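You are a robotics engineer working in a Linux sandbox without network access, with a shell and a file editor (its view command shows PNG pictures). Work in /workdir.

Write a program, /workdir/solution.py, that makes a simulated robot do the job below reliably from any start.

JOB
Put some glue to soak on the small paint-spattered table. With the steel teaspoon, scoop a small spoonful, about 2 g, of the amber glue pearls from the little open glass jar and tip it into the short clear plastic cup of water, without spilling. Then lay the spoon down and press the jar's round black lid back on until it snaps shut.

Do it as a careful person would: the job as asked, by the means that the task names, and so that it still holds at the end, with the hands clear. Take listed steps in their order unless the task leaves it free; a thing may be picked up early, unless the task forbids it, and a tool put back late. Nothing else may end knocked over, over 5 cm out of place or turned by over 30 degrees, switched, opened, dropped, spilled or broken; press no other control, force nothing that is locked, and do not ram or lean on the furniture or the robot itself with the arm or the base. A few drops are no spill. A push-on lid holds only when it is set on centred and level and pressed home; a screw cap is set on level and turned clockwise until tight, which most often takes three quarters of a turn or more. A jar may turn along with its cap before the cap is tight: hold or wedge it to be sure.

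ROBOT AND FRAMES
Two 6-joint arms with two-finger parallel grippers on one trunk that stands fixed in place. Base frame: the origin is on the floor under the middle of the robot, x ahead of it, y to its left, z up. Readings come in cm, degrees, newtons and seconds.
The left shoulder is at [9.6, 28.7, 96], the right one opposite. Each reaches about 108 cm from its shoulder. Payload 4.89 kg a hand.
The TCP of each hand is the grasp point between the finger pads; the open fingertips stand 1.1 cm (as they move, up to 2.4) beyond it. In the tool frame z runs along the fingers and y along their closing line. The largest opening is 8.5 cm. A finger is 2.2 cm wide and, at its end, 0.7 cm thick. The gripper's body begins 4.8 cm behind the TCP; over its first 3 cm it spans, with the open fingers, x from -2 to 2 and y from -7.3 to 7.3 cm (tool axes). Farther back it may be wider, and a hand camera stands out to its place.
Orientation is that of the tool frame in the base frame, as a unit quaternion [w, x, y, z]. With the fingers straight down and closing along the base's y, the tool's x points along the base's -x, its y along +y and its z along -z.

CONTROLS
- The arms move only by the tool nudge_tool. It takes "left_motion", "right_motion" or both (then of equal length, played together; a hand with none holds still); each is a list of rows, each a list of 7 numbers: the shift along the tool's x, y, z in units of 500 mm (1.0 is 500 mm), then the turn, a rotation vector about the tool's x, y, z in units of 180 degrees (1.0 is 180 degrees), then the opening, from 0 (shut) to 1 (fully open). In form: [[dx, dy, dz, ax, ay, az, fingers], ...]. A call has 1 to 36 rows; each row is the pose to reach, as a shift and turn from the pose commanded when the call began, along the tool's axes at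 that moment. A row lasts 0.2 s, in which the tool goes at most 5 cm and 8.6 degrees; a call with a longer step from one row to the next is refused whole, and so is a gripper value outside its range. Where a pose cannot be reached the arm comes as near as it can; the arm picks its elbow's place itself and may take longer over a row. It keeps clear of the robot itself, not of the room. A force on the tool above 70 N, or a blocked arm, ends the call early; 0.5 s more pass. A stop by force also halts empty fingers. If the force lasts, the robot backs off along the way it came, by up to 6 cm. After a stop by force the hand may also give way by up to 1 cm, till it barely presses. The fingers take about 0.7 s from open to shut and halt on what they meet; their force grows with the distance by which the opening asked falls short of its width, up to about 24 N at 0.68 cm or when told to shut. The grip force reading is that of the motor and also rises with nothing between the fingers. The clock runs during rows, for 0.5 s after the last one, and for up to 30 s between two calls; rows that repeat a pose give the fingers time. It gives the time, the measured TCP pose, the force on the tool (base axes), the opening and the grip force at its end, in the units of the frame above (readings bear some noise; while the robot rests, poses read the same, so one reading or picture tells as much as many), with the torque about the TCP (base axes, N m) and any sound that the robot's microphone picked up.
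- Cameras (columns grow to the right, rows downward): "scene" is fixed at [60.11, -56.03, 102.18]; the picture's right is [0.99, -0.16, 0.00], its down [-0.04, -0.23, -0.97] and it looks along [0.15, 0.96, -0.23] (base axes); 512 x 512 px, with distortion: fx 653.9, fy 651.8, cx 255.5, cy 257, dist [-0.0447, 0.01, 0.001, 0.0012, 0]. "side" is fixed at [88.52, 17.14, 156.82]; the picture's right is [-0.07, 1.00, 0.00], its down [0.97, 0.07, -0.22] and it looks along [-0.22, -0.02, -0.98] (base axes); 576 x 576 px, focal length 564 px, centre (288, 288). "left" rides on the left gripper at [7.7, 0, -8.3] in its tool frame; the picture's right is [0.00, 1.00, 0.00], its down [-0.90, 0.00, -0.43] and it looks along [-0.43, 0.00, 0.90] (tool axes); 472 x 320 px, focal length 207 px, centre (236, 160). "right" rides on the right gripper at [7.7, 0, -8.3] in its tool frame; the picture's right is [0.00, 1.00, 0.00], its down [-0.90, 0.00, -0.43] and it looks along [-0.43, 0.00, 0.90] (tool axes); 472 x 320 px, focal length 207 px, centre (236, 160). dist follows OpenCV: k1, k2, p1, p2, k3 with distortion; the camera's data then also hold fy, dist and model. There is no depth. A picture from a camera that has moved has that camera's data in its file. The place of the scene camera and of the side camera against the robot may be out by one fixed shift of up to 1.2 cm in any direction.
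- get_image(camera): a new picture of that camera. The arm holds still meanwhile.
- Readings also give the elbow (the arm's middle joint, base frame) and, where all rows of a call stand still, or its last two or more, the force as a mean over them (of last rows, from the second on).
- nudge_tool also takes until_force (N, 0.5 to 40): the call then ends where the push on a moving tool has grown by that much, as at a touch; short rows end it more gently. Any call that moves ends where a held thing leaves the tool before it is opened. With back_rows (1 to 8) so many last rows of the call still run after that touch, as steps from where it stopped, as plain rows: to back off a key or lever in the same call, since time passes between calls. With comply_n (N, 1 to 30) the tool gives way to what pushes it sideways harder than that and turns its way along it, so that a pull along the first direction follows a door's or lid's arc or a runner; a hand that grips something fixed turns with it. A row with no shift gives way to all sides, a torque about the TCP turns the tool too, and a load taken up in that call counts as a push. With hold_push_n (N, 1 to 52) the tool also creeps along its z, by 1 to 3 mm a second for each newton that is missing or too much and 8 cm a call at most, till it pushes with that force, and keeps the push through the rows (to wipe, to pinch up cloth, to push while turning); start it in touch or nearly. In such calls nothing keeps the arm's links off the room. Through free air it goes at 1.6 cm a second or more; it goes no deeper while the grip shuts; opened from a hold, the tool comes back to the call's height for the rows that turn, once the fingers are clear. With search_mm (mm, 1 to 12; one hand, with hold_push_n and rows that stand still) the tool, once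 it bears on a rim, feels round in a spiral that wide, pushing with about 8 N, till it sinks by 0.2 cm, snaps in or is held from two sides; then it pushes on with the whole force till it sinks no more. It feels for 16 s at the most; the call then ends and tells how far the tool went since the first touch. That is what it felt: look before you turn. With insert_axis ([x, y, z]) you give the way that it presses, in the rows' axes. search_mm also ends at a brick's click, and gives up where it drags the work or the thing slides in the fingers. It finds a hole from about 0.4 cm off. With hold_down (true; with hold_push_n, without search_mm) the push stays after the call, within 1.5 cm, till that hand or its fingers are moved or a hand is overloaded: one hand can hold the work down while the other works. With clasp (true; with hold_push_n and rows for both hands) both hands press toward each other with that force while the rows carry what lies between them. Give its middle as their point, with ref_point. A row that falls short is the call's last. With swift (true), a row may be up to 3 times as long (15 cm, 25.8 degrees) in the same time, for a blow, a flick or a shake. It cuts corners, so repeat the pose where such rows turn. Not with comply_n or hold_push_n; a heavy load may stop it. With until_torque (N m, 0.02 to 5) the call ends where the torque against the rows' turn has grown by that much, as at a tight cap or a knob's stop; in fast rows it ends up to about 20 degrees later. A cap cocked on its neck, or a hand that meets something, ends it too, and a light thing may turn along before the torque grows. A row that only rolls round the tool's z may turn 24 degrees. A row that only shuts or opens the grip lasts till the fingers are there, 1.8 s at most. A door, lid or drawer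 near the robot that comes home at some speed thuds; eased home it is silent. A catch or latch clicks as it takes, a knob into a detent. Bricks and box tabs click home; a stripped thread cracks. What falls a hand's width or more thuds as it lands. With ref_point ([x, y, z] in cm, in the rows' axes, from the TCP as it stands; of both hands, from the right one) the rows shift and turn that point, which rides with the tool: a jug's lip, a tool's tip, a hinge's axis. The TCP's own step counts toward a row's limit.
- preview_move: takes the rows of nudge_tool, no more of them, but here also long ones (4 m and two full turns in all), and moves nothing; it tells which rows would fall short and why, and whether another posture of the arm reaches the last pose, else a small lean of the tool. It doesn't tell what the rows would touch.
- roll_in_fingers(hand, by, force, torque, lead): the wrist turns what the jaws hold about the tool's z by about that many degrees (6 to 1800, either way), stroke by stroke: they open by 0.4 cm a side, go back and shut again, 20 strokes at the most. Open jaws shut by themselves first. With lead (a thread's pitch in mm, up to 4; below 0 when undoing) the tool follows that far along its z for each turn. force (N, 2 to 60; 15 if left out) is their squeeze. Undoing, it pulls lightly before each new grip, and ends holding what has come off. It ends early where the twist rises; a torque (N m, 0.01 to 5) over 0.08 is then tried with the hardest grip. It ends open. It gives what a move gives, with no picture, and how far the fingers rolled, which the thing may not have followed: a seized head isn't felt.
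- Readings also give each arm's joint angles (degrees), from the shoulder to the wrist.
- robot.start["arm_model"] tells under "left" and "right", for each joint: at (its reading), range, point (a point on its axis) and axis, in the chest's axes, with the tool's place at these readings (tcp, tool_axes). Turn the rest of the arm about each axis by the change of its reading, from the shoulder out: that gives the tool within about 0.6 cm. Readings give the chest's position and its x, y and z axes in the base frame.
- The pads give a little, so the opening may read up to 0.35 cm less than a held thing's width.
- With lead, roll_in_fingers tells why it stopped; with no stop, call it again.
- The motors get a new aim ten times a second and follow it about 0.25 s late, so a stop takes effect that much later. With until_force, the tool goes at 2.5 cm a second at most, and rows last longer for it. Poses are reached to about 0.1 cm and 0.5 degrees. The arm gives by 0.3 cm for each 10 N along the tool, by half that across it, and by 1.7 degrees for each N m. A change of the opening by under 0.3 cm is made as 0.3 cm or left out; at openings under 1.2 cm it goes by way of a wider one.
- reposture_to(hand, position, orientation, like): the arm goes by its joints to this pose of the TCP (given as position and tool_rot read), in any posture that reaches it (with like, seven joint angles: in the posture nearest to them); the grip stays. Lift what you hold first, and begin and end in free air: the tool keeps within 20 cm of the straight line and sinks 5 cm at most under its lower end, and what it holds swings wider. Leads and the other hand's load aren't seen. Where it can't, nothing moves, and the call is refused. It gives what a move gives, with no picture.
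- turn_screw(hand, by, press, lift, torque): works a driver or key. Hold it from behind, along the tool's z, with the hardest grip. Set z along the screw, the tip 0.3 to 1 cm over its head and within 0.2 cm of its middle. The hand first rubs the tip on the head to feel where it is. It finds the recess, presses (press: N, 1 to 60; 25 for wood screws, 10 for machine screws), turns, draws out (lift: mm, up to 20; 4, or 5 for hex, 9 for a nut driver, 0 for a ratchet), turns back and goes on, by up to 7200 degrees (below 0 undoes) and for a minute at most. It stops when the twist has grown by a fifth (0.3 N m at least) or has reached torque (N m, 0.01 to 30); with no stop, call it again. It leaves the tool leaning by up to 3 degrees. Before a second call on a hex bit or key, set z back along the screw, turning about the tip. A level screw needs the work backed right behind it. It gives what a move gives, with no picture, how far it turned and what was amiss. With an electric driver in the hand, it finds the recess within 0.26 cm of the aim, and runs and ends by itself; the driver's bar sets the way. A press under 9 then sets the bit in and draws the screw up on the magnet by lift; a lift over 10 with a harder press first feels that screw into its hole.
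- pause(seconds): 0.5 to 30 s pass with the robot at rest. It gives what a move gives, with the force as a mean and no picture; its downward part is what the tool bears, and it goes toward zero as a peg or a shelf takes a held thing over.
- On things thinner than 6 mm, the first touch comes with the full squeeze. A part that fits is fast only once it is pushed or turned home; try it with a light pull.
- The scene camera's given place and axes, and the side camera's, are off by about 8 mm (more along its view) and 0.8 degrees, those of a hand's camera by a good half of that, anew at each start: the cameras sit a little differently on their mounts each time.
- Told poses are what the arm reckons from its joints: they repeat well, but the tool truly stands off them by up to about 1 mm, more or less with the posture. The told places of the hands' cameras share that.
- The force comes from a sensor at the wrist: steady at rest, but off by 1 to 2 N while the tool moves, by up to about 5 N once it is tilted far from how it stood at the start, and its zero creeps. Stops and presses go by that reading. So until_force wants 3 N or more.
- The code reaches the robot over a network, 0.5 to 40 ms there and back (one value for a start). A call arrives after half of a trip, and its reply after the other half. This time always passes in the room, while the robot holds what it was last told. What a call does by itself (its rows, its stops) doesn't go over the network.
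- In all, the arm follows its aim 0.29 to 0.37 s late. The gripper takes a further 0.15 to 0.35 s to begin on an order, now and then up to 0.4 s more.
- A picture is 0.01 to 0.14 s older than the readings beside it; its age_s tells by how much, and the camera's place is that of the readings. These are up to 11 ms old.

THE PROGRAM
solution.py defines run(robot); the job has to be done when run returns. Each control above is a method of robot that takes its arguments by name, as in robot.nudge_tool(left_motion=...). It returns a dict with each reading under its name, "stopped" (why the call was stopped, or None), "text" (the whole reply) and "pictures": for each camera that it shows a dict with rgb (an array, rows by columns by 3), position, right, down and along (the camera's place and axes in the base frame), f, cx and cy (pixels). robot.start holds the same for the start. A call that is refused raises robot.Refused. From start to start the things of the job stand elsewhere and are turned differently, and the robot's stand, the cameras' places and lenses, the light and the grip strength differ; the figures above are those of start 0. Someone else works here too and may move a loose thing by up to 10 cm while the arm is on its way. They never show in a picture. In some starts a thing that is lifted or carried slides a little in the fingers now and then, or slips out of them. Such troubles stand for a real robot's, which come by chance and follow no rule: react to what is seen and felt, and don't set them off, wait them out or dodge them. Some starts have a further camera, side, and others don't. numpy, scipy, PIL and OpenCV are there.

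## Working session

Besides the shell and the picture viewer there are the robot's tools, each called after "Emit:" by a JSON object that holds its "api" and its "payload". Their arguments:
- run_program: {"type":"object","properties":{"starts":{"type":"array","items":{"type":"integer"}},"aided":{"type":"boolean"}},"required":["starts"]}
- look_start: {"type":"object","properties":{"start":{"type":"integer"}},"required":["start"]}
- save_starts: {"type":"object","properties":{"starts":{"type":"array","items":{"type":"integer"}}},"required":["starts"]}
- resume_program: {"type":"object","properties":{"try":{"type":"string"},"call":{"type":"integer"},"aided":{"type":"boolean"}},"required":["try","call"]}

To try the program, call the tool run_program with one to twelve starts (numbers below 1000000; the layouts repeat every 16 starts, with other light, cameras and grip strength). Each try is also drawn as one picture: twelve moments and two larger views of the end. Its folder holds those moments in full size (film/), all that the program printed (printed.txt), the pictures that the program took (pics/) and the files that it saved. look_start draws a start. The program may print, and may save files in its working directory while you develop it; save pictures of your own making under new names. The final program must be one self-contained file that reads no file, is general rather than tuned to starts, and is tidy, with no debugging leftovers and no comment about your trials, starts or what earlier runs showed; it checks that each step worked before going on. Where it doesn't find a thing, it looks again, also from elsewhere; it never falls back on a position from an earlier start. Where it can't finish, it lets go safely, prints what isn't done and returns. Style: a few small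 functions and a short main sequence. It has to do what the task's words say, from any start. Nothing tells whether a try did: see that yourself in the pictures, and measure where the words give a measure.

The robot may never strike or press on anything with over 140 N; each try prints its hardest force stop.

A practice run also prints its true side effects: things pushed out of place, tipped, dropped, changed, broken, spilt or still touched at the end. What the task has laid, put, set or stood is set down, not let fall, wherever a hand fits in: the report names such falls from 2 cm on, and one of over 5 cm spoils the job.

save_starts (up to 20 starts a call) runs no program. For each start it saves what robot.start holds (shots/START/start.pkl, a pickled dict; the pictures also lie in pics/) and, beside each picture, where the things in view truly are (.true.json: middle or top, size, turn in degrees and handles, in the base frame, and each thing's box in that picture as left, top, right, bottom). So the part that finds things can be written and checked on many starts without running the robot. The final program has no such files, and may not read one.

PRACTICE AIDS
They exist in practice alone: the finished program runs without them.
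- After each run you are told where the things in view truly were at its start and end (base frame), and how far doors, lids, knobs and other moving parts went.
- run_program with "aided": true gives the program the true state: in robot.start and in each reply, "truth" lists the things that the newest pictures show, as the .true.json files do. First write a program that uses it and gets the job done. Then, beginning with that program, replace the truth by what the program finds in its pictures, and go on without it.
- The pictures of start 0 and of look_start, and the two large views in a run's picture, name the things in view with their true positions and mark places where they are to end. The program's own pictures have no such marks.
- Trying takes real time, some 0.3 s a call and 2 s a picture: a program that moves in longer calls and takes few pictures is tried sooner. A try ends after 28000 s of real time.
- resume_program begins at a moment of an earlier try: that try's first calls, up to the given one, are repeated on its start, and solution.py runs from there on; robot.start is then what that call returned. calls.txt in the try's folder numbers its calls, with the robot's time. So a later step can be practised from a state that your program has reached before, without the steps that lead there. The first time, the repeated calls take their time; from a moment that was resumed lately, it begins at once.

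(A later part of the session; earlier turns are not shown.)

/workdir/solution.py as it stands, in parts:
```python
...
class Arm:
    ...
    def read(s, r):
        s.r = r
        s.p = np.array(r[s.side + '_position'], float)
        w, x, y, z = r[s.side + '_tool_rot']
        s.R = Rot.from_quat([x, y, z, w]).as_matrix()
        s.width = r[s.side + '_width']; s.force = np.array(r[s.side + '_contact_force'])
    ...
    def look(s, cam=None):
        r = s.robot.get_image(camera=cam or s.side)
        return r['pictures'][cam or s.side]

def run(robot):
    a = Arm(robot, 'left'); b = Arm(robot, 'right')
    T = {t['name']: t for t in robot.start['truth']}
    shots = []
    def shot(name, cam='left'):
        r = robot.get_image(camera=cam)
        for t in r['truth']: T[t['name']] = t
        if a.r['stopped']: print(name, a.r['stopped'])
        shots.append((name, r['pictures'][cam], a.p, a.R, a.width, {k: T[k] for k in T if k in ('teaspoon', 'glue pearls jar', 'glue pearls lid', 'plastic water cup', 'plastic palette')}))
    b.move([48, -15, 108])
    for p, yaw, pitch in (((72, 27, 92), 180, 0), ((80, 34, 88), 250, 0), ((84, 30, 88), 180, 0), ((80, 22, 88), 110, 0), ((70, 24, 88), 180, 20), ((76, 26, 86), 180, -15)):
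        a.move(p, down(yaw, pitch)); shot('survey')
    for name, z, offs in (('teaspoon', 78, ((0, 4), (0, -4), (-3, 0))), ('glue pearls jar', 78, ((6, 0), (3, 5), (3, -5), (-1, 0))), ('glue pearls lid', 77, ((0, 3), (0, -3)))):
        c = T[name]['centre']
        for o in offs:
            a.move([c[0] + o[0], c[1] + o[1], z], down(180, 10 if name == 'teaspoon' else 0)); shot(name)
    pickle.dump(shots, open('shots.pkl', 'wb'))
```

```bash
cd /workdir; cat > dev/sol.py <<'E'
"""Spoon about 2 g of glue pearls into the cup of water, lay the spoon down and snap the lid onto the jar.

The left arm does the work and finds everything with its own camera. Lengths are in cm, angles in degrees.
"""
import itertools
import pickle  #DBG

import cv2
import numpy as np
from scipy.optimize import least_squares
from scipy.spatial.transform import Rotation

UP = np.array([0.0, 0.0, 1.0])
PARK = np.array([48.0, -15.0, 108.0])   # the idle right hand waits here
HOME = np.array([70.0, 27.0, 82.0])     # free air in front of the left shoulder, for large turns
TABLE_GUESS = 66.0                      # only seeds the measurement of the table's height
WORKSPACE = np.array([82.0, 28.0]), 24  # middle and half width of the area searched

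# Hand poses to look round from: x, y, z, heading, pitch.
LOOKOUTS = [(72, 27, 92, 180, 0), (80, 34, 89, 250, 0), (88, 38, 90, 270, 0), (82, 40, 90, 180, 15), (84, 28, 89, 180, 0),
            (86, 28, 90, 95, 0), (78, 20, 88, 110, 0), (70, 22, 88, 180, 20), (76, 26, 86, 180, -15)]
SECOND_LOOKOUTS = [(68, 36, 90, 180, 0), (74, 42, 90, 260, 0), (86, 42, 91, 230, 10), (88, 30, 90, 180, 10),
                   (86, 16, 90, 130, 10), (74, 12, 90, 100, 0), (66, 16, 90, 180, 0)]

# The spoon's frame: x toward the bowl, z up, origin on the surface that it lies on, under its middle.
SPOON_TIP = np.array([7.0, 0.0, 1.07])
SPOON_GRIP = np.array([-2.2, 0.0, 2.5])
# Paths of the spoon's tip: distance beyond the vessel's middle, height over the table, pitch.
DIP = [(-0.3, 7.0, 60), (-0.3, 1.3, 60)]
SWEEP = [(1.0, 1.1, 50), (2.4, 1.3, 38), (2.4, 3.0, 27), (2.2, 4.5, 17), (1.5, 6.0, 10)]
POUR = [(0.5, 9.5, 20), (0.5, 8.3, 35), (0.5, 7.5, 50), (0.5, 7.3, 65), (0.5, 7.3, 80)]


class Unfinished(Exception):
    """A step of the job cannot be completed."""


class Slipped(Exception):
    """The held thing has left the fingers."""


# ---------------------------------------------------------------- seeing

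def blur(image, sigma):
    return cv2.GaussianBlur(image, (0, 0), sigma)


def slopes(image, sigma):
    """Gradient of log brightness per channel, as complex numbers (down + i * right)."""
    level = blur(np.log(image + 20), sigma)
    return np.gradient(level, axis=0) + 1j * np.gradient(level, axis=1)


def sample(image, pixels):
    pixels = pixels.astype(np.float32)
    return np.concatenate([cv2.remap(image, pixels[i:i + 30000], None, cv2.INTER_LINEAR)
                           for i in range(0, len(pixels), 30000)])


class Camera:
    """The hand camera when it took a picture; `fix` is the shift and turn of its mount."""

    def __init__(self, picture, fix):
        axes = np.array([picture['right'], picture['down'], picture['along']]).T
        self.origin = picture['position'] + axes @ fix[:3]
        self.axes = axes @ Rotation.from_rotvec(fix[3:6]).as_matrix()
        self.focal = picture['f']
        self.middle = np.array([picture['cx'], picture['cy']]) - 0.5

    def project(self, points):
        q = (points - self.origin) @ self.axes
        return q[..., :2] / np.maximum(q[..., 2:], 0.1) * self.focal + self.middle

    def on_plane(self, pixels, z):
        rays = np.c_[(pixels - self.middle) / self.focal, np.ones(len(pixels))] @ self.axes.T
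        return self.origin + rays * ((z - self.origin[2]) / rays[:, 2:])


class View(Camera):
    """A picture, less the rows that the fingers reach into, with the directions of its edges."""

    def __init__(self, picture, fix):
        super().__init__(picture, fix)
        self.rgb = picture['rgb'].astype(np.float32)
        self.clear = np.zeros(self.rgb.shape[:2], np.float32)
        self.clear[2:185, 2:-2] = 1
        s = slopes(self.rgb, 0.7)
        edges = (s ** 2).mean(axis=2) / (blur((np.abs(s) ** 2).mean(axis=2), 1.5) + 0.04 ** 2) * self.clear
        self.edges = np.dstack([edges.real, edges.imag, self.clear]).astype(np.float32)


def calibrate(pictures):
    """The camera's fix and the table's height at which the table's pattern agrees in all pictures."""
    sift = cv2.SIFT_create(1000, contrastThreshold=0.02, enable_precise_upscale=True)
    marks = [sift.detectAndCompute(cv2.cvtColor(p['rgb'], cv2.COLOR_RGB2GRAY), None) for p in pictures]
    pairs = []
    for i, j in itertools.combinations(range(len(pictures)), 2):
        matches = cv2.BFMatcher().knnMatch(marks[i][1], marks[j][1], k=2)
        spots = [marks[i][0][a.queryIdx].pt + marks[j][0][a.trainIdx].pt for a, b in matches if a.distance < 0.75 * b.distance]
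        pairs.append((i, j, np.reshape(spots, (-1, 4))))

    def misfit(x):
        cameras = [Camera(p, x) for p in pictures]
        return np.concatenate([cameras[i].on_plane(spots[:, :2], x[6]) - cameras[j].on_plane(spots[:, 2:], x[6])
                               for i, j, spots in pairs])[:, :2]

    x = np.r_[np.zeros(6), TABLE_GUESS]
    for scale in (0.5, 0.1, 0.04):
        near = np.linalg.norm(misfit(x), axis=1) < 8 * scale
        if near.sum() < 200:
            raise Unfinished('the table top was not found')
        x = least_squares(lambda x: misfit(x)[near].ravel(), x, loss='cauchy', f_scale=scale, x_scale='jac').x
    return x[:6], x[6]


def top_map(views, feature, centre, half, cell, z):
    """A feature of the views as seen from above on the plane at height z, averaged; and each cell's x, y."""
    steps = np.arange(-half, half, cell)
    x, y = np.meshgrid(centre[0] + steps, centre[1] + steps, indexing='ij')
    total = count = 0
    for view in views:
        pixels = view.project(np.dstack([x, y, np.full_like(x, z)]))
        seen = sample(view.clear, pixels)
        total, count = total + feature(sample(view.rgb, pixels), cell) * seen, count + seen
    return (total / np.maximum(count, min(len(views), 3))).astype(np.float32), np.dstack([x, y])


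def white_line(image, cell):
    level = np.log(image.min(axis=2) + 20)
    window = np.ones((2 * round(0.45 / cell) + 1,) * 2)
    return np.minimum(cv2.morphologyEx(level, cv2.MORPH_TOPHAT, window), 0.6) * (level > 4.6)


def amber(image, cell):
    r, g, b = blur(image, 0.08 / cell).transpose(2, 0, 1)
    return np.clip(((g - b) / (g + b + 10) - 0.25) * 5, 0, 1) * (r > g) * (r < 1.9 * g)


def plain_dark(image, cell):
    busy = blur(np.abs(slopes(image, 0.06 / cell)).mean(axis=2), 0.1 / cell) / cell
    tint = np.ptp(image, axis=2) / (image.mean(axis=2) + 20)
    return np.exp(-(busy / 0.5) ** 2 - (tint / 0.25) ** 2 - (image.mean(axis=2) / 90) ** 4)


def detail(image, cell):
    level = blur(np.log(image + 20), 0.1 / cell)
    return (level - blur(level, 1 / cell)).transpose(2, 0, 1)


def edge_match(views, outlines):
    """How well edges in the views run along each of the outlines (outlines x points x 3)."""
    total = count = 0
    for view in views:
        pixels = view.project(outlines)
        du, dv = np.moveaxis(np.gradient(pixels, axis=1), 2, 0)
        real, imag, seen = np.moveaxis(sample(view.edges, pixels), 2, 0)
        total += ((real * (du * du - dv * dv) - imag * 2 * du * dv) / (du * du + dv * dv + 1e-9)).mean(axis=1)
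        count += seen.mean(axis=1)
    return np.maximum(total, 0) / np.maximum(count, 0.7 * min(len(views), 3))


def climb(score, tries, spread):
    """The best parameters and their score, by a narrowing random search about the best tries."""
    rng = np.random.default_rng(0)
    for scale in (1, 1, 0.5, 0.25, 0.1):
        best = tries[np.argsort(-score(tries))[:30]]
        tries = np.vstack([best, *(best + rng.normal(size=(30, *best.shape)) * spread * scale)])
    scores = score(tries)
    return tries[scores.argmax()], scores.max()


def circles(centres, radius, z):
    ring = radius * np.exp(1j * np.linspace(0, 2 * np.pi, 90))
    return np.dstack([centres[:, :1] + ring.real, centres[:, 1:] + ring.imag, np.full((len(centres), 90), z)])


# Round things: what marks them, its height, rings (from, to, weight) to weigh it by, sharp rims (radius, height).
ROUND = {'cup': (white_line, 7.85, [(3.5, 3.9, 1), (3.0, 3.35, -0.5), (4.05, 4.4, -0.5)], [(3.5, 7.85), (3.88, 7.85)]),
         'jar': (amber, 2.3, [(1.0, 2.95, 0.7), (3.05, 4.0, -0.7)], [(3.38, 5.0), (3.3, 4.9), (3.22, 4.8)]),
         'lid': (plain_dark, 1.1, [(1.5, 3.4, 1), (3.5, 4.6, -2)], [(3.57, 1.05)])}


def find_round(views, name, table, centre, reach):
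    """The x, y of the cup, jar or lid within reach of centre, or None."""
    feature, height, rings, rims = ROUND[name]
    cell = 0.15 if reach > 8 else 0.08
    field, places = top_map(views, feature, centre, reach + 5, cell, table + height)
    n = int(5 / cell)
    radius = np.hypot(*np.mgrid[-n:n + 1, -n:n + 1]) * cell
    bands = [(np.clip(np.minimum(radius - a, b - radius) / cell + 0.5, 0, 1), weight) for a, b, weight in rings]
    score = cv2.filter2D(field, -1, sum(band * weight / band.sum() for band, weight in bands))[n:-n, n:-n]
    rough = places[n:-n, n:-n][np.unravel_index(score.argmax(), score.shape)]
    print(' ', name, np.round(rough, 2), 'score %.2f' % score.max())  #DBG
    if score.max() < 0.17:
        return None

    def fit(tries):
        match = np.mean([edge_match(views, circles(tries, r, table + z)) for r, z in rims], axis=0)
        return match * np.exp(-((tries - rough) ** 2).sum(axis=1) / 2)

    return climb(fit, rough[None], 0.2)[0]


def spoon_outline():
    """One side of the handle and the rim of the bowl, in the spoon's frame."""
    u, t = np.linspace(-6.9, 2.5, 25), np.linspace(2.85, -2.85, 40)
    side = np.c_[u, np.interp(u, [-4, -1, 2.5], [0.38, 0.26, 0.2]), np.interp(u, [-7, -4, -1, 1, 2.5], [0.2, 0.37, 1.07, 1.4, 1.4])]
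    return side, np.c_[4.8 + 2.22 * np.cos(t), 1.4 * np.sin(t), np.full(40, SPOON_TIP[2])]


def spoon_match(views, place):
    """How well the spoon's outline shows when `place` maps its points to each try."""
    side, rim = spoon_outline()
    handle = (edge_match(views, place(side)) + edge_match(views, place(side * [1, -1, 1]))) / 2
    return np.sqrt(handle * edge_match(views, place(rim)))


def lying(poses, z):
    """Maps points of the spoon to where they are if it lies at these poses (x, y, heading)."""
    def place(points):
        flat = (points[:, 0] + 1j * points[:, 1]) * np.exp(1j * np.radians(poses[:, 2:])) + poses[:, :1] + 1j * poses[:, 1:2]
        return np.dstack([flat.real, flat.imag, np.broadcast_to(points[:, 2] + z, flat.shape)])
    return place


def find_spoon(views, table, centre, reach):
    """The spoon's x, y and heading, or None. Being a mirror, it looks different from each place; paint does not."""
    cell, z = 0.15, table + 0.3
    mean, places = top_map(views, detail, centre, reach + 9, cell, z)
    square, _ = top_map(views, lambda image, cell: detail(image, cell) ** 2, centre, reach + 9, cell, z)
    shine = blur(np.log(np.maximum(square - mean ** 2, 0).mean(axis=0) + 0.04 ** 2) / 2, 1)
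    u, t = np.linspace(-6.6, 1.8, 8), np.exp(1j * np.linspace(-2.4, 2.4, 8))
    probes = np.r_[u, u + 1.3j * (-1) ** np.arange(8), 4.8 + 1.4 * t.real + 0.7j * t.imag, 4.8 + 3.2 * t.real + 2.4j * t.imag]

    def contrast(poses):
        cells = (lying(poses, z)(np.c_[probes.real, probes.imag, np.zeros(32)])[..., :2] - places[0, 0]) / cell
        handle, beside, bowl, around = sample(shine, cells[..., ::-1]).reshape(-1, 4, 8).mean(axis=2).T
        return np.sqrt(np.maximum(handle - beside, 0) * np.maximum(bowl - around, 0))

    steps = np.arange(-reach, reach, 0.5)
    tries = np.stack(np.meshgrid(centre[0] + steps, centre[1] + steps, np.arange(0, 360, 6)), axis=-1).reshape(-1, 3)
    tries = tries[np.argsort(-np.concatenate([contrast(part) for part in np.array_split(tries, 30)]))[:4000]]
    pose, score = climb(lambda poses: np.sqrt(contrast(poses) * spoon_match(views, lying(poses, z))), tries, [0.3, 0.3, 2])
    print('  spoon', np.round(pose, 2), 'score %.2f' % score)  #DBG
    return pose if score > 0.5 else None


# ---------------------------------------------------------------- moving

def turned(heading, pitch=0.0):
    return Rotation.from_euler('ZY', [heading, pitch], degrees=True)


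def downward(heading, pitch=0.0):
    """The fingers down and the camera toward the heading; pitch lowers the camera's side."""
    return turned(heading, pitch) * Rotation.from_euler('x', 180, degrees=True)


class Arm:
    """One arm with its camera. A pose is a position and a rotation of the TCP."""

    def __init__(self, robot, side):
        self.robot, self.side = robot, side
        self.opening, self.holding, self.fix = 1.0, False, np.zeros(6)
        self.read(robot.start)
        self.shots = []  #DBG

    def read(self, reply):
        self.position = np.array(reply[self.side + '_position'], float)
        self.rotation = Rotation.from_quat(np.roll(reply[self.side + '_tool_rot'], -1))
        self.width, self.text = reply[self.side + '_width'], reply['text']

    def rows(self, poses):
        back = self.rotation.inv()
        rows = [np.r_[back.apply(p - self.position) / 50, (back * r).as_rotvec() / np.pi, self.opening].tolist() for p, r in poses]
        return {self.side + '_motion': rows}

    def send(self, poses, **options):
        reply = self.robot.nudge_tool(**self.rows(poses), **options)
        self.read(reply)
        if reply['stopped'] and not options: print('  STOP', reply['stopped'], self.position)  #DBG
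        if self.holding and self.width < 0.2:
            self.holding = False
            raise Slipped
        return reply['stopped']

    def path(self, stations, step, turn):
        poses = [(self.position, self.rotation)]
        for position, rotation in stations:
            p, r = poses[-1]
            twist = (r.inv() * rotation).as_rotvec()
            n = int(max(np.linalg.norm(position - p) / step, np.degrees(np.linalg.norm(twist)) / turn)) + 1
            poses += [(p + (position - p) * k / n, r * Rotation.from_rotvec(twist * k / n)) for k in range(1, n + 1)]
        return poses[1:] + poses[-1:]

    def go(self, *stations, step=3.5, turn=7.0):
        """Move through free air in straight lines."""
        poses, size = self.path(stations, step, turn), min(36, int(170 / turn))
        for i in range(0, len(poses), size):
            stopped = self.send(poses[i:i + size])
            if stopped and 'left the tool' in stopped:
                if self.holding:
                    self.holding = False
                    raise Slipped
                return self.go(stations[-1], step=step, turn=turn)
            if stopped:
                raise Unfinished('the arm was stopped: ' + stopped)

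    def feel(self, position, force=4.0, step=0.3):
        """Move straight toward the position; True if something was touched on the way."""
        step = max(step, np.linalg.norm(position - self.position) / 33)
        return bool(self.send(self.path([(position, self.rotation)], step, 5), until_force=force))

    def rise(self, height, **speed):
        self.go((self.position + height * UP, self.rotation), **speed)

    def fingers(self, opening):
        self.opening, self.holding = opening, False
        self.send([(self.position, self.rotation)] * 5)

    def press(self, force, **options):
        self.send([(self.position, self.rotation)] * 10, hold_push_n=force, **options)

    def reaches(self, *poses):
        return 'fall short' not in self.robot.preview_move(**self.rows(poses))['text']

    def picture(self, tag=''):
        picture = self.robot.get_image(camera=self.side)['pictures'][self.side]
        self.shots.append((tag, picture, self.position, self.rotation, self.width))  #DBG
        return picture

    def look(self, *stations, tag='', **speed):
        if stations:
            self.go(*stations, **speed)
        return View(self.picture(tag), self.fix)


def headings(centre, others, footprint, gap):
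    """Headings of the hand over centre, best first: its footprint keeps the gap to the others, its camera faces the robot."""
    def cost(heading):
        points = complex(*centre) + footprint * np.exp(1j * np.radians(heading))
        return abs(heading - 180) / 60 - min([gap] + [np.abs(points - complex(*other)).min() for other in others])
    return sorted(range(100, 261, 5), key=cost)


# ---------------------------------------------------------------- the job

class Job:
    def __init__(self, robot):
        self.arm = Arm(robot, 'left')
        self.table = None
        self.at = {}          # where the things were last seen
        self.grip = None      # the TCP's pose in the frame of the held spoon
        self.bed = None       # the place of the spoon's frame where it lay, and its heading

    def above(self, xy, height):
        return np.array([xy[0], xy[1], self.table + height])

    def go_home(self):
        self.arm.rise(max(HOME[2] - 5 - self.arm.position[2], 0))
        self.arm.go((HOME, self.arm.rotation), (HOME, downward(180)))

    def survey(self, *names):
        """Look over the table, from a second set of places too if need be, and note where the named things are."""
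        pictures = []
        for lookouts in (LOOKOUTS, SECOND_LOOKOUTS):
            for *position, heading, pitch in lookouts:
                self.arm.go((np.array(position, float), downward(heading, pitch)))
                pictures.append(self.arm.picture('survey'))
            if self.table is None:
                self.arm.fix, self.table = calibrate(pictures)
                print('fix', np.round(self.arm.fix[:3], 2), np.round(np.degrees(self.arm.fix[3:]), 2), round(self.table, 2))  #DBG
            views = [View(picture, self.arm.fix) for picture in pictures[-len(lookouts):]]
            for name in names:
                self.at[name] = (find_spoon(views, self.table, *WORKSPACE) if name == 'spoon' else
                                 find_round(views, name, self.table, *WORKSPACE))
            names = [name for name in names if self.at[name] is None]
            if not names:
                return
        raise Unfinished('not found: ' + ', '.join(names))

    def locate(self, name, stations, **speed):
        """Look at a round thing from the stations(xy), following it until it is seen where it is expected."""
        for _ in range(5):
            views = [self.arm.look(pose, tag=name, **speed) for pose in stations(self.at[name])]
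            found = find_round(views, name, self.table, self.at[name], 3)
            if found is None:
                found = find_round(views, name, self.table, self.at[name], 12)
            if found is None:
                self.survey(name)
                continue
            moved, self.at[name] = np.linalg.norm(found - self.at[name]), found
            print('locate', name, np.round(found, 2), 'moved %.2f' % moved)  #DBG
            if moved < 1:
                return found
        raise Unfinished('the %s does not stay in view' % name)

    # ---- spoon

    def spoon_poses(self, pose):
        """Two looking poses over a spoon and the pose to grip it in. The wrist leans away from the back of the table."""
        x, y, heading = pose
        grip = self.above((x, y), 0.3) + turned(heading).apply(SPOON_GRIP)
        upright = downward(heading, -2 - 7 * np.cos(np.radians(heading)))
        leaning = Rotation.from_euler('y', -20, degrees=True) * downward(heading)
        return [(grip + leaning.apply([0, 0, -back]), leaning) for back in (10, 4.5)] + [(grip, upright)]

    def reachable_spoon_pose(self, pose):
        """The pose with the nearest heading that the wrist can turn to from HOME."""
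        for offset in (0, -3, 3, -6, 6, -9, 9):
            heading = (pose[2] + offset) % 360
            turn = [(HOME, downward(h)) for h in np.linspace(180, heading, 4)]
            if self.arm.reaches(*turn, *self.spoon_poses((*pose[:2], heading + (heading - 180) / 90))):
                return np.r_[pose[:2], heading]
        raise Unfinished('the spoon is out of reach')

    def try_spoon(self):
        """One go at gripping the spoon where it was last seen."""
        arm, pose = self.arm, self.at['spoon']
        self.go_home()
        heading = self.reachable_spoon_pose(pose)[2]
        offset = heading - pose[2]
        arm.opening = 0.35
        arm.go((HOME, downward(heading)))
        for stage in (0, 1):
            view = arm.look(self.spoon_poses(pose + [0, 0, offset])[stage], tag='spoon')
            pose, score = climb(lambda poses: spoon_match([view], lying(poses, self.table + 0.3)), pose[None], [0.3, 0.3, 1.5])
            print('spoon look', np.round(pose, 2), 'score %.2f' % score, 'offset %.0f' % ((offset + 180) % 360 - 180))  #DBG
            if score < 0.5:
                arm.go(self.spoon_poses(pose + [0, 0, offset])[0])
                return False
        self.at['spoon'] = pose + [0, 0, offset]
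        grip, upright = self.spoon_poses(self.at['spoon'])[2]
        arm.go((grip + 1.2 * UP, upright), step=1.5, turn=4)
        touched = arm.feel(grip - 1.2 * UP)
        print('touch', touched, np.round(arm.position - grip, 2))  #DBG
        if touched and arm.position[2] < grip[2] + 0.4:
            arm.rise(0.15)
            arm.fingers(0)
            print('width', arm.width)  #DBG
            if 0.4 < arm.width < 1.2:
                arm.holding = True
                frame = turned(self.at['spoon'][2])
                self.grip = SPOON_GRIP, frame.inv() * arm.rotation
                self.bed = arm.position - frame.apply(SPOON_GRIP), self.at['spoon'][2]
                self.leave_spoon_place()
                return self.see_held_spoon() is not None
            arm.fingers(0.35)
        self.leave_spoon_place()
        return False

    def leave_spoon_place(self):
        self.arm.rise(1.5, step=0.5)
        self.arm.go(*self.spoon_poses(self.at['spoon'])[1::-1], step=1.5, turn=4)
        self.go_home()

    def take_spoon(self):
        for attempt in range(4):
            if attempt:
                self.go_home()
                self.survey('spoon')
            try:
                if self.try_spoon():
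                    return
            except Slipped:
                pass
        raise Unfinished('the spoon could not be picked up')

    def see_held_spoon(self):
        """Measure how the spoon sits in the fingers; returns the share of its bowl that pearls cover."""
        arm, (grip, tool) = self.arm, self.grip
        view = arm.look(tag='held')
        frame = arm.rotation * tool.inv()

        def held(tries):
            twists = (frame * Rotation.from_euler('YZ', tries[:, 1:], degrees=True)).as_matrix()
            return lambda points: arm.position + (points - grip - tries[:, None, :1] * [1, 0, 0]) @ twists.transpose(0, 2, 1)

        rim = spoon_outline()[1]
        best, score = climb(lambda tries: edge_match([view], held(tries)(rim)) * np.exp(-((tries / [3, 25, 15]) ** 2).sum(axis=1)),
                            np.zeros((1, 3)), [0.3, 3, 1.5])
        u, v = np.meshgrid(np.arange(-2.2, 2.2, 0.05), np.arange(-1.4, 1.4, 0.05))
        inside = (u / 2.1) ** 2 + (v / 1.3) ** 2 < 1
        points = held(best[None])(np.c_[u.ravel() + 4.8, v.ravel(), np.full(u.size, SPOON_TIP[2])])
        cover = amber(sample(view.rgb, view.project(points).reshape(*u.shape, 2)), 0.05)[inside].mean()
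        print('held', np.round(best, 2), 'score %.2f cover %.2f' % (score, cover), 'width', arm.width)  #DBG
        self.bowls = getattr(self, 'bowls', []) + [sample(view.rgb, view.project(points).reshape(*u.shape, 2))]  #DBG
        if score > 0.35:
            self.grip = grip + [best[0], 0, 0], Rotation.from_euler('YZ', best[1:], degrees=True).inv() * tool
        return cover

    def tip_poses(self, xy, heading, path):
        """TCP poses that lead the tip of the held spoon along a path over the vessel at xy."""
        grip, tool = self.grip
        return [(self.above(xy, height) + turned(heading).apply([ahead, 0, 0]) + turned(heading, pitch).apply(grip - SPOON_TIP),
                 turned(heading, pitch) * tool) for ahead, height, pitch in path]

    def tip_heading(self, name, others, path):
        for heading in headings(self.at[name], [self.at[other] for other in others], np.arange(-13, 17), 9):
            if self.arm.reaches(*self.tip_poses(self.at[name], heading, path)):
                return heading
        raise Unfinished('the %s is out of reach' % name)

    def scoop(self):
        arm = self.arm
        for _ in range(5):
            sides = lambda xy: [(self.above(xy + [4, side], 15), downward(180)) for side in (7, -7)]
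            jar = self.locate('jar', sides)
            self.locate('cup', lambda xy: [(arm.position, arm.rotation)])
            heading = self.tip_heading('jar', ['cup'], DIP + SWEEP)
            print('scoop heading', heading)  #DBG
            self.see_held_spoon()
            over, start, bottom = self.tip_poses(jar, heading, [(0, 11, 30)] + DIP)
            arm.go(over, start)
            if arm.feel(bottom[0], step=0.5):
                print('dip touched', np.round(arm.position - bottom[0], 2))  #DBG
            arm.go(*self.tip_poses(jar, heading, SWEEP), step=0.5, turn=2.5)
            cover = self.see_held_spoon()
            return

    def pour(self):
        arm = self.arm
        arm.rise(5, step=1)
        heading = self.tip_heading('cup', [], POUR)
        cup = self.locate('cup', lambda xy: self.tip_poses(xy, heading, [(3, 12, 10)]), step=1.2, turn=3)
        self.see_held_spoon()
        arm.go(*self.tip_poses(cup, heading, POUR), step=0.7, turn=3)
        arm.go(*self.tip_poses(cup, heading, [(0.5, 10, 60), (1, 12, 35), (3, 12, 10)]))
        self.see_held_spoon()

    def lay_spoon(self):
        arm, (origin, heading) = self.arm, self.bed
        self.go_home()
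        arm.go((HOME, downward(heading)), *self.spoon_poses(self.at['spoon'])[:2])
        grip, tool = self.grip
        rest = origin + turned(heading).apply(grip)
        arm.go((rest + 1.2 * UP, turned(heading) * tool), step=1.5, turn=4)
        touched = arm.feel(rest - 0.8 * UP, force=3)
        print('lay', touched, np.round(arm.position - rest, 2))  #DBG
        arm.fingers(0.35)
        self.leave_spoon_place()

    # ---- lid

    def lid_heading(self, name, others, height):
        for heading in headings(self.at[name], [self.at[other] for other in others], 1j * np.arange(-7.5, 8), 6.5):
            if self.arm.reaches(*[(self.above(self.at[name], h), downward(heading)) for h in (12, height)]):
                return heading
        raise Unfinished('the %s is out of reach' % name)

    def take_lid(self):
        arm = self.arm
        arm.opening = 1.0
        heading = self.lid_heading('lid', ['jar', 'cup'], 1)
        back = turned(heading).apply([1, 0, 0])[:2]
        lid = self.locate('lid', lambda xy: [(self.above(xy - 2 * back, 11), downward(heading))])
        arm.go((self.above(lid, 10), downward(heading)), (self.above(lid, 3), downward(heading)))
        touched = arm.feel(self.above(lid, 0.3))
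        print('lid touch', touched, np.round(arm.position - self.above(lid, 0), 2), 'heading', heading)  #DBG
        arm.rise(0.6)
        arm.fingers(0.75)
        print('width', arm.width)  #DBG
        arm.holding = True
        self.lid_offset = arm.rotation.inv().apply(self.above(lid, 0) - arm.position)
        arm.rise(10, step=1.5)

    def set_lid(self):
        arm = self.arm
        heading = self.lid_heading('jar', ['cup'], 5)
        rotation, back = downward(heading), turned(heading).apply([1, 0, 0])[:2]
        jar = self.locate('jar', lambda xy: [(self.above(xy - 7 * back, 11.5), rotation)])
        offset = rotation.apply([self.lid_offset[0], 0, 0])
        arm.go((self.above(jar, 11) - offset, rotation), (self.above(jar, 7.8) - offset, rotation), step=1.5)
        touched = arm.feel(self.above(jar, 5) - offset, force=3, step=0.2)
        gap = arm.position[2] + self.lid_offset[2] * -1 - self.table
        print('set', touched, np.round(arm.position - self.above(jar, 0), 2), 'gap %.2f' % gap, 'heading', heading)  #DBG
        if gap > 4.7:
            arm.press(9, search_mm=5)
            print('search', arm.text[:300], np.round(arm.position - self.above(jar, 0), 2))  #DBG
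        self.at['jar'] = (arm.position + offset)[:2]
        arm.fingers(1.0)
        arm.rise(4)

    def press_lid(self):
        arm = self.arm
        arm.fingers(0)
        arm.go((self.above(self.at['jar'], 9), arm.rotation))
        touched = arm.feel(self.above(self.at['jar'], 6.5))
        print('top', touched, np.round(arm.position[2] - self.table, 2))  #DBG
        for force in (20, 35, 50):
            arm.press(force)
            print('press', force, np.round(arm.position[2] - self.table, 2), 'snap' in arm.text)  #DBG
            if 'snap' in arm.text:
                break
        arm.rise(6)


def run(robot):
    Arm(robot, 'right').go((PARK, downward(180)))
    job = Job(robot)
    try:
        job.survey('spoon', 'jar', 'cup', 'lid')
        job.take_spoon()
        job.scoop()
        job.pour()
        job.lay_spoon()
        job.take_lid()
        job.set_lid()
        job.press_lid()
        job.go_home()
    except Unfinished as problem:
        print('Not done:', problem)
    finally:  #DBG
        pickle.dump((job.arm.shots, job.arm.fix, job.table, getattr(job, 'bowls', [])), open('shots.pkl', 'wb'))  #DBG
E
cp dev/sol.py solution.py
cat > dev/t6.py <<'E'
import sys,pickle,time; sys.path.insert(0,'dev')
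from sol import *
D=pickle.load(open('dev/D.pkl','rb'))
for k in (17,26,31):
    S,x=D[k]; t=time.time(); fix,z=calibrate([s[1] for s in S[:6]]); print(fix.round(3),z,x.round(3),time.time()-t)
    V=[View(s[1],fix) for s in S[:6]]
    for n in ROUND: print(find_round(V,n,z,*WORKSPACE))
    print(time.time()-t); find_spoon(V,z,*WORKSPACE); print(time.time()-t,{n:v['centre'] for n,v in S[-1][5].items()})
E
python3 dev/t6.py
```

```text
[-0.072 -0.089 -0.277 -0.002 -0.006  0.006] 66.09037876201641 [-6.6000e-02 -8.1000e-02 -2.7700e-01 -1.0000e-03 -7.0000e-03  6.0000e-03
  6.6099e+01] 1.9610817432403564
  cup [76.4  12.05] score 0.47
[76.43103775 12.06058197]
  jar [75.2  21.95] score 0.47
[75.01498545 21.96385376]
  lid [87.95 18.95] score 0.32
[88.04437976 19.04322429]
5.467113256454468
  spoon [ 82.79  30.93 183.33] score 0.82
8.685041189193726 {'teaspoon': [82.7, 31.0, 67.1], 'glue pearls jar': [75.0, 22.0, 68.5], 'plastic water cup': [76.4, 12.1, 69.9], 'plastic palette': [84.3, 37.0, 66.2], 'glue pearls lid': [88.0, 19.0, 66.6]}
[ 0.164 -0.067  0.211  0.002  0.     0.003] 66.05952749780414 [ 1.5400e-01 -5.7000e-02  2.0900e-01  2.0000e-03  1.0000e-03  3.0000e-03
  6.6065e+01] 0.9592158794403076
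  cup [72.65 11.6 ] score 0.47
[72.65364485 11.55703009]
  jar [70.1  21.95] score 0.46
[70.05185262 21.96515691]
  lid [83.   18.95] score 0.34
[82.92682357 19.07665688]
2.7211060523986816
  spoon [80.51 36.95 99.06] score 0.71
4.548003435134888 {'teaspoon': [80.5, 37.1, 67.1], 'glue pearls jar': [70.0, 22.0, 68.5], 'plastic water cup': [72.6, 11.6, 69.9], 'plastic palette': [79.3, 37.0, 66.2], 'glue pearls lid': [83.0, 19.0, 66.6]}
[-0.127  0.137 -0.015 -0.004 -0.002  0.001] 66.06987227659923 [-1.3000e-01  1.4600e-01 -1.7000e-02 -3.0000e-03 -2.0000e-03  1.0000e-03
  6.6084e+01] 0.9517636299133301
  cup [71.3  14.15] score 0.44
[71.28412876 14.14241085]
  jar [76.4  24.65] score 0.46
[76.35817881 24.79498483]
  lid [87.95 24.05] score 0.37
[87.97155049 24.10030307]
2.690078020095825
  spoon [ 89.71  42.15 288.  ] score 0.61
4.597433567047119 {'teaspoon': [89.4, 41.7, 67.2], 'glue pearls jar': [76.4, 24.7, 68.5], 'plastic water cup': [71.3, 14.1, 69.9], 'glue pearls lid': [88.0, 24.0, 66.6], 'plastic palette': [84.3, 42.0, 66.2]}
```

Emit:
{"api": "run_program", "payload": {"starts": [32]}}

```text
start 32: the program ran to its end; ended at 173 s after 92 calls; force stops 0; side effects: none; picture: runs/012_start32/film.png
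truly, at the start (base frame, cm): teaspoon middle [87.2, 32.5, 67.1], turned 25.0 degrees; glue pearls jar middle [77.7, 21.0, 68.5], turned -48.0 degrees; plastic water cup middle [78.0, 11.0, 69.9], turned -90.0 degrees; square-headed lily slat middle [60.6, 65.9, 98.2], turned 0.0 degrees; coppered lily slat middle [52.5, 65.9, 97.9], turned 0.0 degrees; pale lily slat middle [69.1, 65.9, 98.1], turned 0.0 degrees; water lily slat middle [44.5, 65.9, 97.9], turned 0.0 degrees; grape slat middle [77.9, 65.9, 98.0], turned 0.0 degrees; paint rag middle [78.3, 45.6, 67.9], its own corners [[70.0, 44.1, 65.7], [83.7, 41.1, 66.4], [86.0, 46.0, 66.4], [73.0, 49.4, 66.1]], 36% lying open; laurel slat middle [36.8, 65.8, 97.6], turned 0.0 degrees; rinsing mug middle [86.0, 52.4, 69.6], turned 135.0 degrees; plastic palette middle [89.3, 37.0, 66.2], turned -90.0 degrees
truly, at the end (base frame, cm): teaspoon middle [87.2, 32.3, 67.1], turned 25.0 degrees; glue pearls jar middle [77.9, 20.4, 68.5], turned -42.0 degrees; plastic water cup middle [78.0, 11.0, 69.9], turned -90.0 degrees; glue pearls lid middle [77.9, 20.4, 70.8], turned -129.0 degrees; paint rag middle [78.3, 45.6, 67.9], its own corners [[70.0, 44.0, 65.7], [83.7, 41.1, 66.4], [86.0, 46.0, 66.4], [73.0, 49.4, 66.1]], 36% lying open; plastic palette middle [89.4, 36.9, 66.2], turned -90.0 degrees; rinsing mug middle [86.0, 52.4, 69.6], turned 135.0 degrees; fine brush middle [100.9, 17.7, 66.2], turned 94.0 degrees; fine brush middle [102.8, 15.4, 66.4], turned 87.0 degrees; fine brush middle [104.3, 14.9, 66.3], turned 87.0 degrees; fine brush middle [108.0, 37.3, 84.9], turned 77.0 degrees; green earth pot lid middle [109.6, 25.6, 73.6], turned -88.0 degrees; dark blue pot lid middle [109.6, 33.3, 73.6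], turned -92.0 degrees; violet pot lid middle [109.6, 19.7, 73.6], turned -91.0 degrees; fine brush middle [105.5, 13.2, 66.3], turned 87.0 degrees; green earth paint pot middle [109.6, 25.6, 70.6], turned -88.0 degrees
fix [ 0.2   0.12 -0.6 ] [ 0.12 -0.    0.  ] 66.06
  spoon [87.15 32.38 25.91] score 0.93
  jar [77.9  21.05] score 0.42
  cup [77.9 11. ] score 0.44
  lid [92.9  18.95] score 0.35
spoon look [87.01 32.27 25.74] score 0.95 offset 0
spoon look [87.01 32.26 26.13] score 0.79 offset 0
touch True [ 0.   -0.03 -0.03]
width 0.8
held [-0.17  1.44  0.51] score 1.41 cover 0.00 width 0.8
  jar [77.88 21.03] score 0.51
locate jar [77.65 20.93] moved 0.02
  cup [77.95 10.97] score 0.30
locate cup [77.96 10.96] moved 0.01
scoop heading 180
held [ 0.03  0.15 -0.2 ] score 1.20 cover 0.00 width 0.8
held [-0.13 -4.49  2.44] score 0.51 cover 0.62 width 0.8
  cup [77.96 10.96] score 0.37
locate cup [77.96 10.95] moved 0.01
held [ 0.16  3.96 -2.41] score 1.07 cover 0.58 width 0.8
held [-0.04 -0.03 -0.13] score 1.27 cover 0.00 width 0.8
lay True [0.06 0.02 0.03]
  lid [92.95 18.96] score 0.39
locate lid [92.98 18.96] moved 0.09
lid touch True [-0.02 -0.02  1.01] heading 180
width 7.24
  jar [77.89 21.09] score 0.46
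locate jar [77.67 20.95] moved 0.03
set True [ 0.07 -0.01  6.63] gap 5.01 heading 140
search time: 155.9
left_position: [77.78, 20.42, 71.97]
left_tool_rot: [0.006, 0.341, 0.94, 0.0]
left_contact_force: [3.2, 1.4, 7.1]
left_mean force: [-0.02, 0.33, 7.53]
left_wrist_torque: [0.04, 0.1, -0.01]
left_width: 7.24
left_grasp_force: 31.6
left_joint angles: [6.4, 52.8, 0.0, 78.0, 131.4, 89.8, -33. [ 0.11 -0.53  5.91]
top True 7.76
press 20 7.59 True
```

View /workdir/runs/012_start32/film.png

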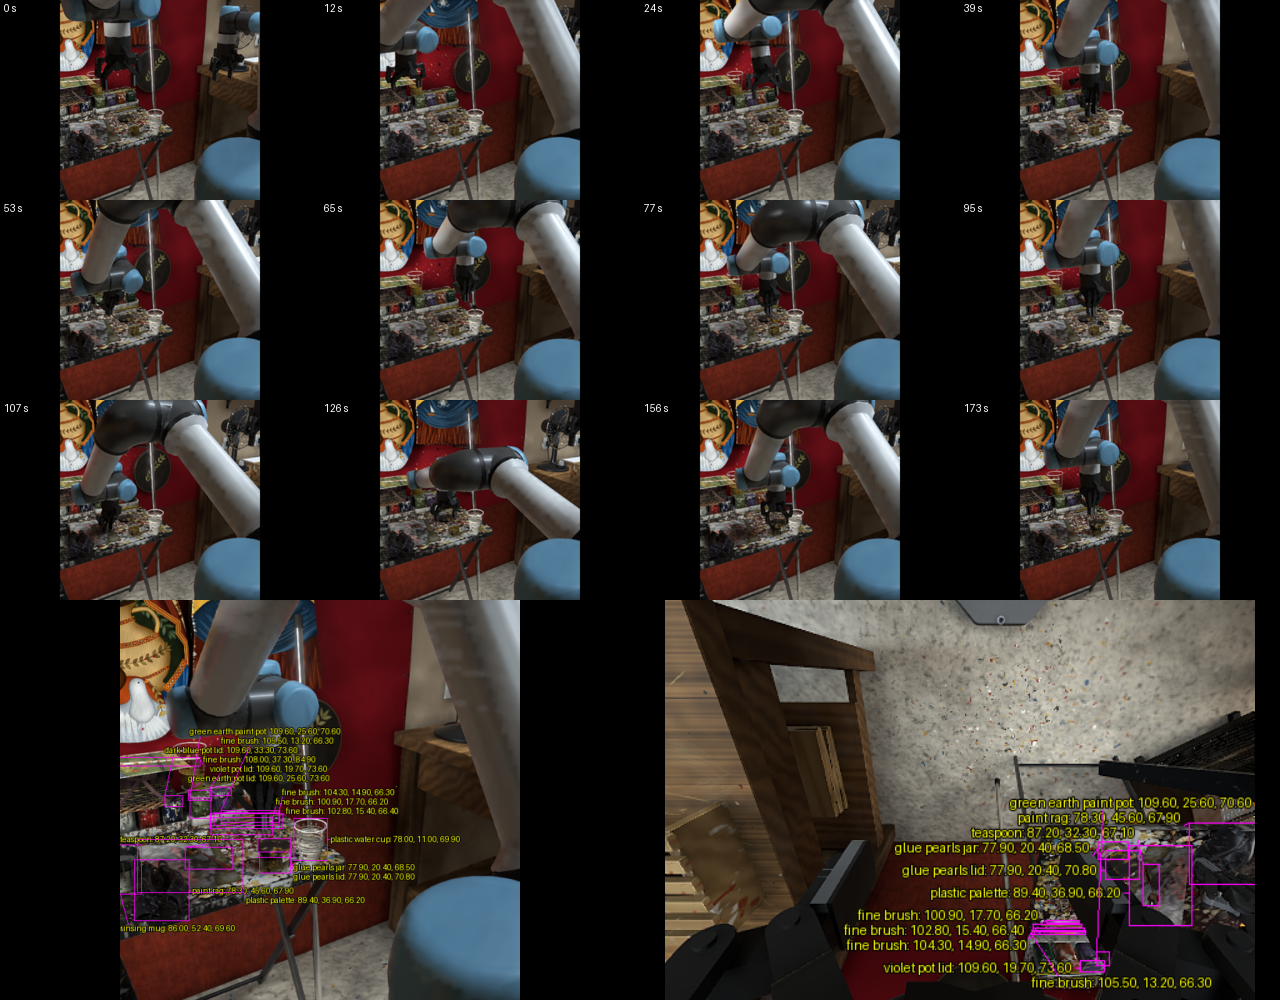

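```bash
cd /workdir; cat > dev/shots.py <<'E'
import sys,pickle,numpy as np,cv2
sh,fix,z,bowls=pickle.load(open(sys.argv[1]+'/shots.pkl','rb'))
tags=sys.argv[2].split(',') if len(sys.argv)>2 else None
ims=[]
for i,s in enumerate(sh):
    if (tags and s[0] not in tags) or (not tags and s[0]=='survey'): continue
    im=(255*(s[1]['rgb'][...,::-1]/255)**.75).astype(np.uint8).copy(); cv2.putText(im,'%d %s'%(i,s[0]),(4,310),0,.5,(0,255,255)); ims.append(im)
while len(ims)%4: ims.append(np.zeros_like(ims[0]))
cv2.imwrite('v.png',np.vstack([np.hstack(ims[i:i+4]) for i in range(0,len(ims),4)]))
E
python3 dev/shots.py runs/012_start32; cut -c1-150 runs/012_start32/calls.txt | sed -n '18,95p'
```

```text
18 24.2 s nudge_tool
19 24.2 s get_image
20 31.7 s nudge_tool
21 33.8 s nudge_tool
22 33.8 s preview_move
23 39.2 s nudge_tool
24 40.9 s nudge_tool
25 40.9 s get_image
26 42.2 s nudge_tool
27 42.2 s get_image
28 44.0 s nudge_tool
29 45.9 s nudge_tool
30 46.9 s nudge_tool
31 49.2 s nudge_tool
32 50.9 s nudge_tool
33 53.3 s nudge_tool
34 54.4 s nudge_tool
35 59.8 s nudge_tool
36 61.3 s nudge_tool
37 61.3 s get_image
38 63.0 s nudge_tool
39 63.0 s get_image
40 64.9 s nudge_tool
41 64.9 s get_image
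42 66.2 s nudge_tool
43 66.2 s get_image
44 66.3 s preview_move
45 66.3 s get_image
46 68.8 s nudge_tool
47 72.1 s nudge_tool
48 77.4 s nudge_tool
49 77.4 s get_image
50 79.5 s nudge_tool
51 79.5 s preview_move
52 82.2 s nudge_tool
53 82.2 s get_image
54 82.3 s get_image
55 88.0 s nudge_tool
56 91.1 s nudge_tool
57 91.1 s get_image
58 92.2 s nudge_tool
59 94.7 s nudge_tool
60 100.2 s nudge_tool
61 101.8 s nudge_tool
62 103.5 s nudge_tool
63 105.3 s nudge_tool
64 107.4 s nudge_tool
65 109.1 s nudge_tool
66 111.5 s nudge_tool
67 112.6 s nudge_tool
68 118.0 s nudge_tool
69 119.5 s nudge_tool
70 119.5 s preview_move
71 122.0 s nudge_tool
72 122.0 s get_image
73 123.7 s nudge_tool
74 126.3 s nudge_tool
75 127.3 s nudge_tool
76 129.6 s nudge_tool
77 131.9 s nudge_tool
78 131.9 s preview_move
79 133.9 s nudge_tool
80 133.9 s get_image
81 136.5 s nudge_tool
82 138.7 s nudge_tool
83 155.9 s nudge_tool
84 158.4 s nudge_tool
85 159.7 s nudge_tool
86 162.3 s nudge_tool
87 163.4 s nudge_tool
88 165.3 s nudge_tool
89 168.0 s nudge_tool
90 169.2 s nudge_tool
91 170.3 s nudge_tool
92 173.2 s nudge_tool
```

View /workdir/v.png

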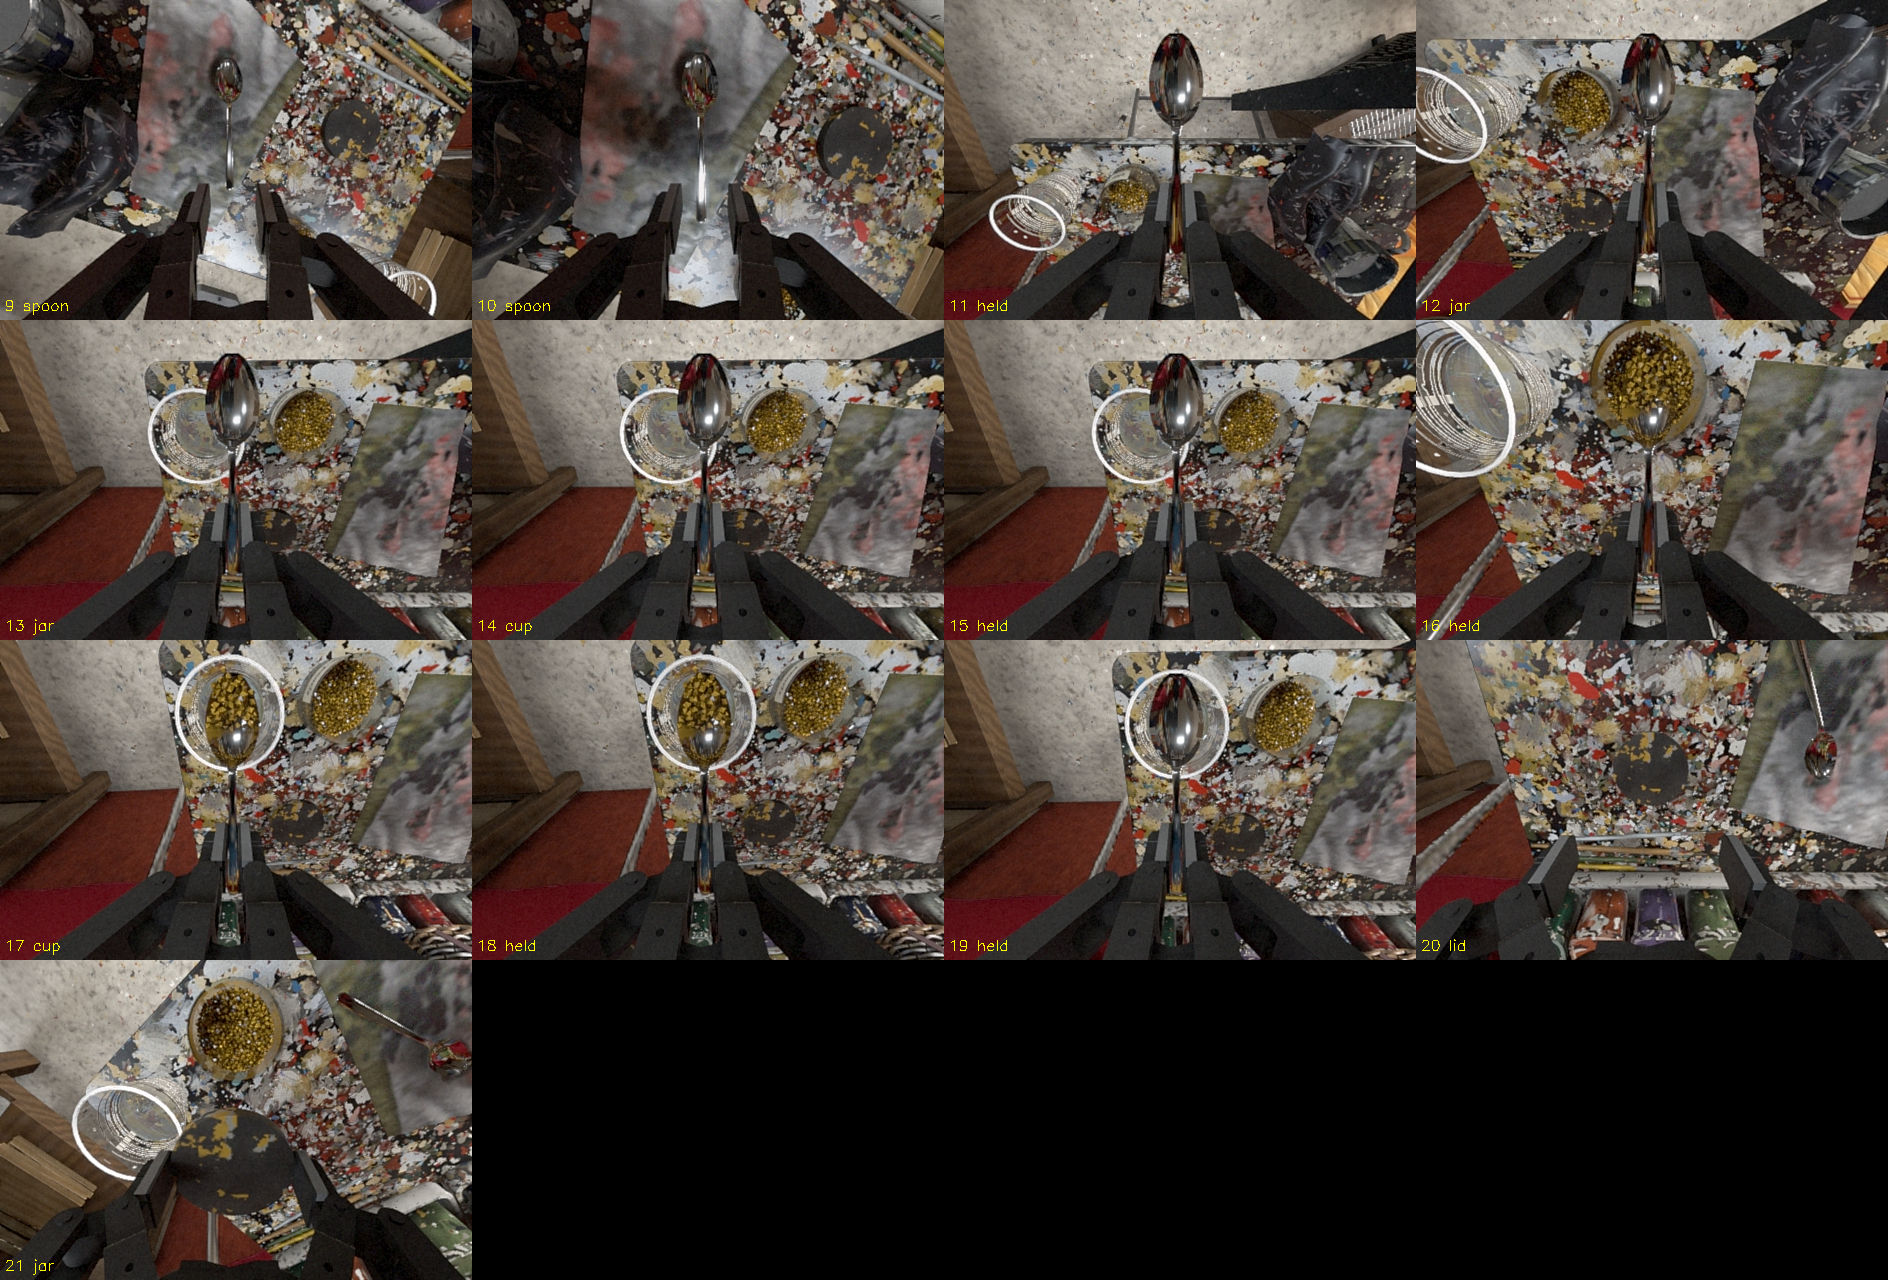

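```bash
cd /workdir; cat > dev/e1.py <<'E'

def run(robot):
    job = Job(robot); arm = job.arm
    arm.fix = np.r_[.2, .12, -.6, np.radians([.12, 0, 0])]; job.table = 66.06
    arm.opening = 1.0
    arm.look((np.array([84., 11, 77]), downward(180)), tag='cup')
    arm.look((np.array([80., 11, 77]), downward(180)), tag='cup')
    arm.look((np.array([70., 11, 78]), downward(180, 30)), tag='cup')
    arm.look((np.array([84., 21, 75]), downward(180)), tag='cup')
    pickle.dump((job.arm.shots, job.arm.fix, job.table, []), open('shots.pkl', 'wb'))
E
cat dev/sol.py dev/e1.py > solution.py; cat runs/012_start32/printed.txt | tail -5
```

```text
left_width: 7.24
left_grasp_force: 31.6
left_joint angles: [6.4, 52.8, 0.0, 78.0, 131.4, 89.8, -33. [ 0.11 -0.53  5.91]
top True 7.76
press 20 7.59 True
```

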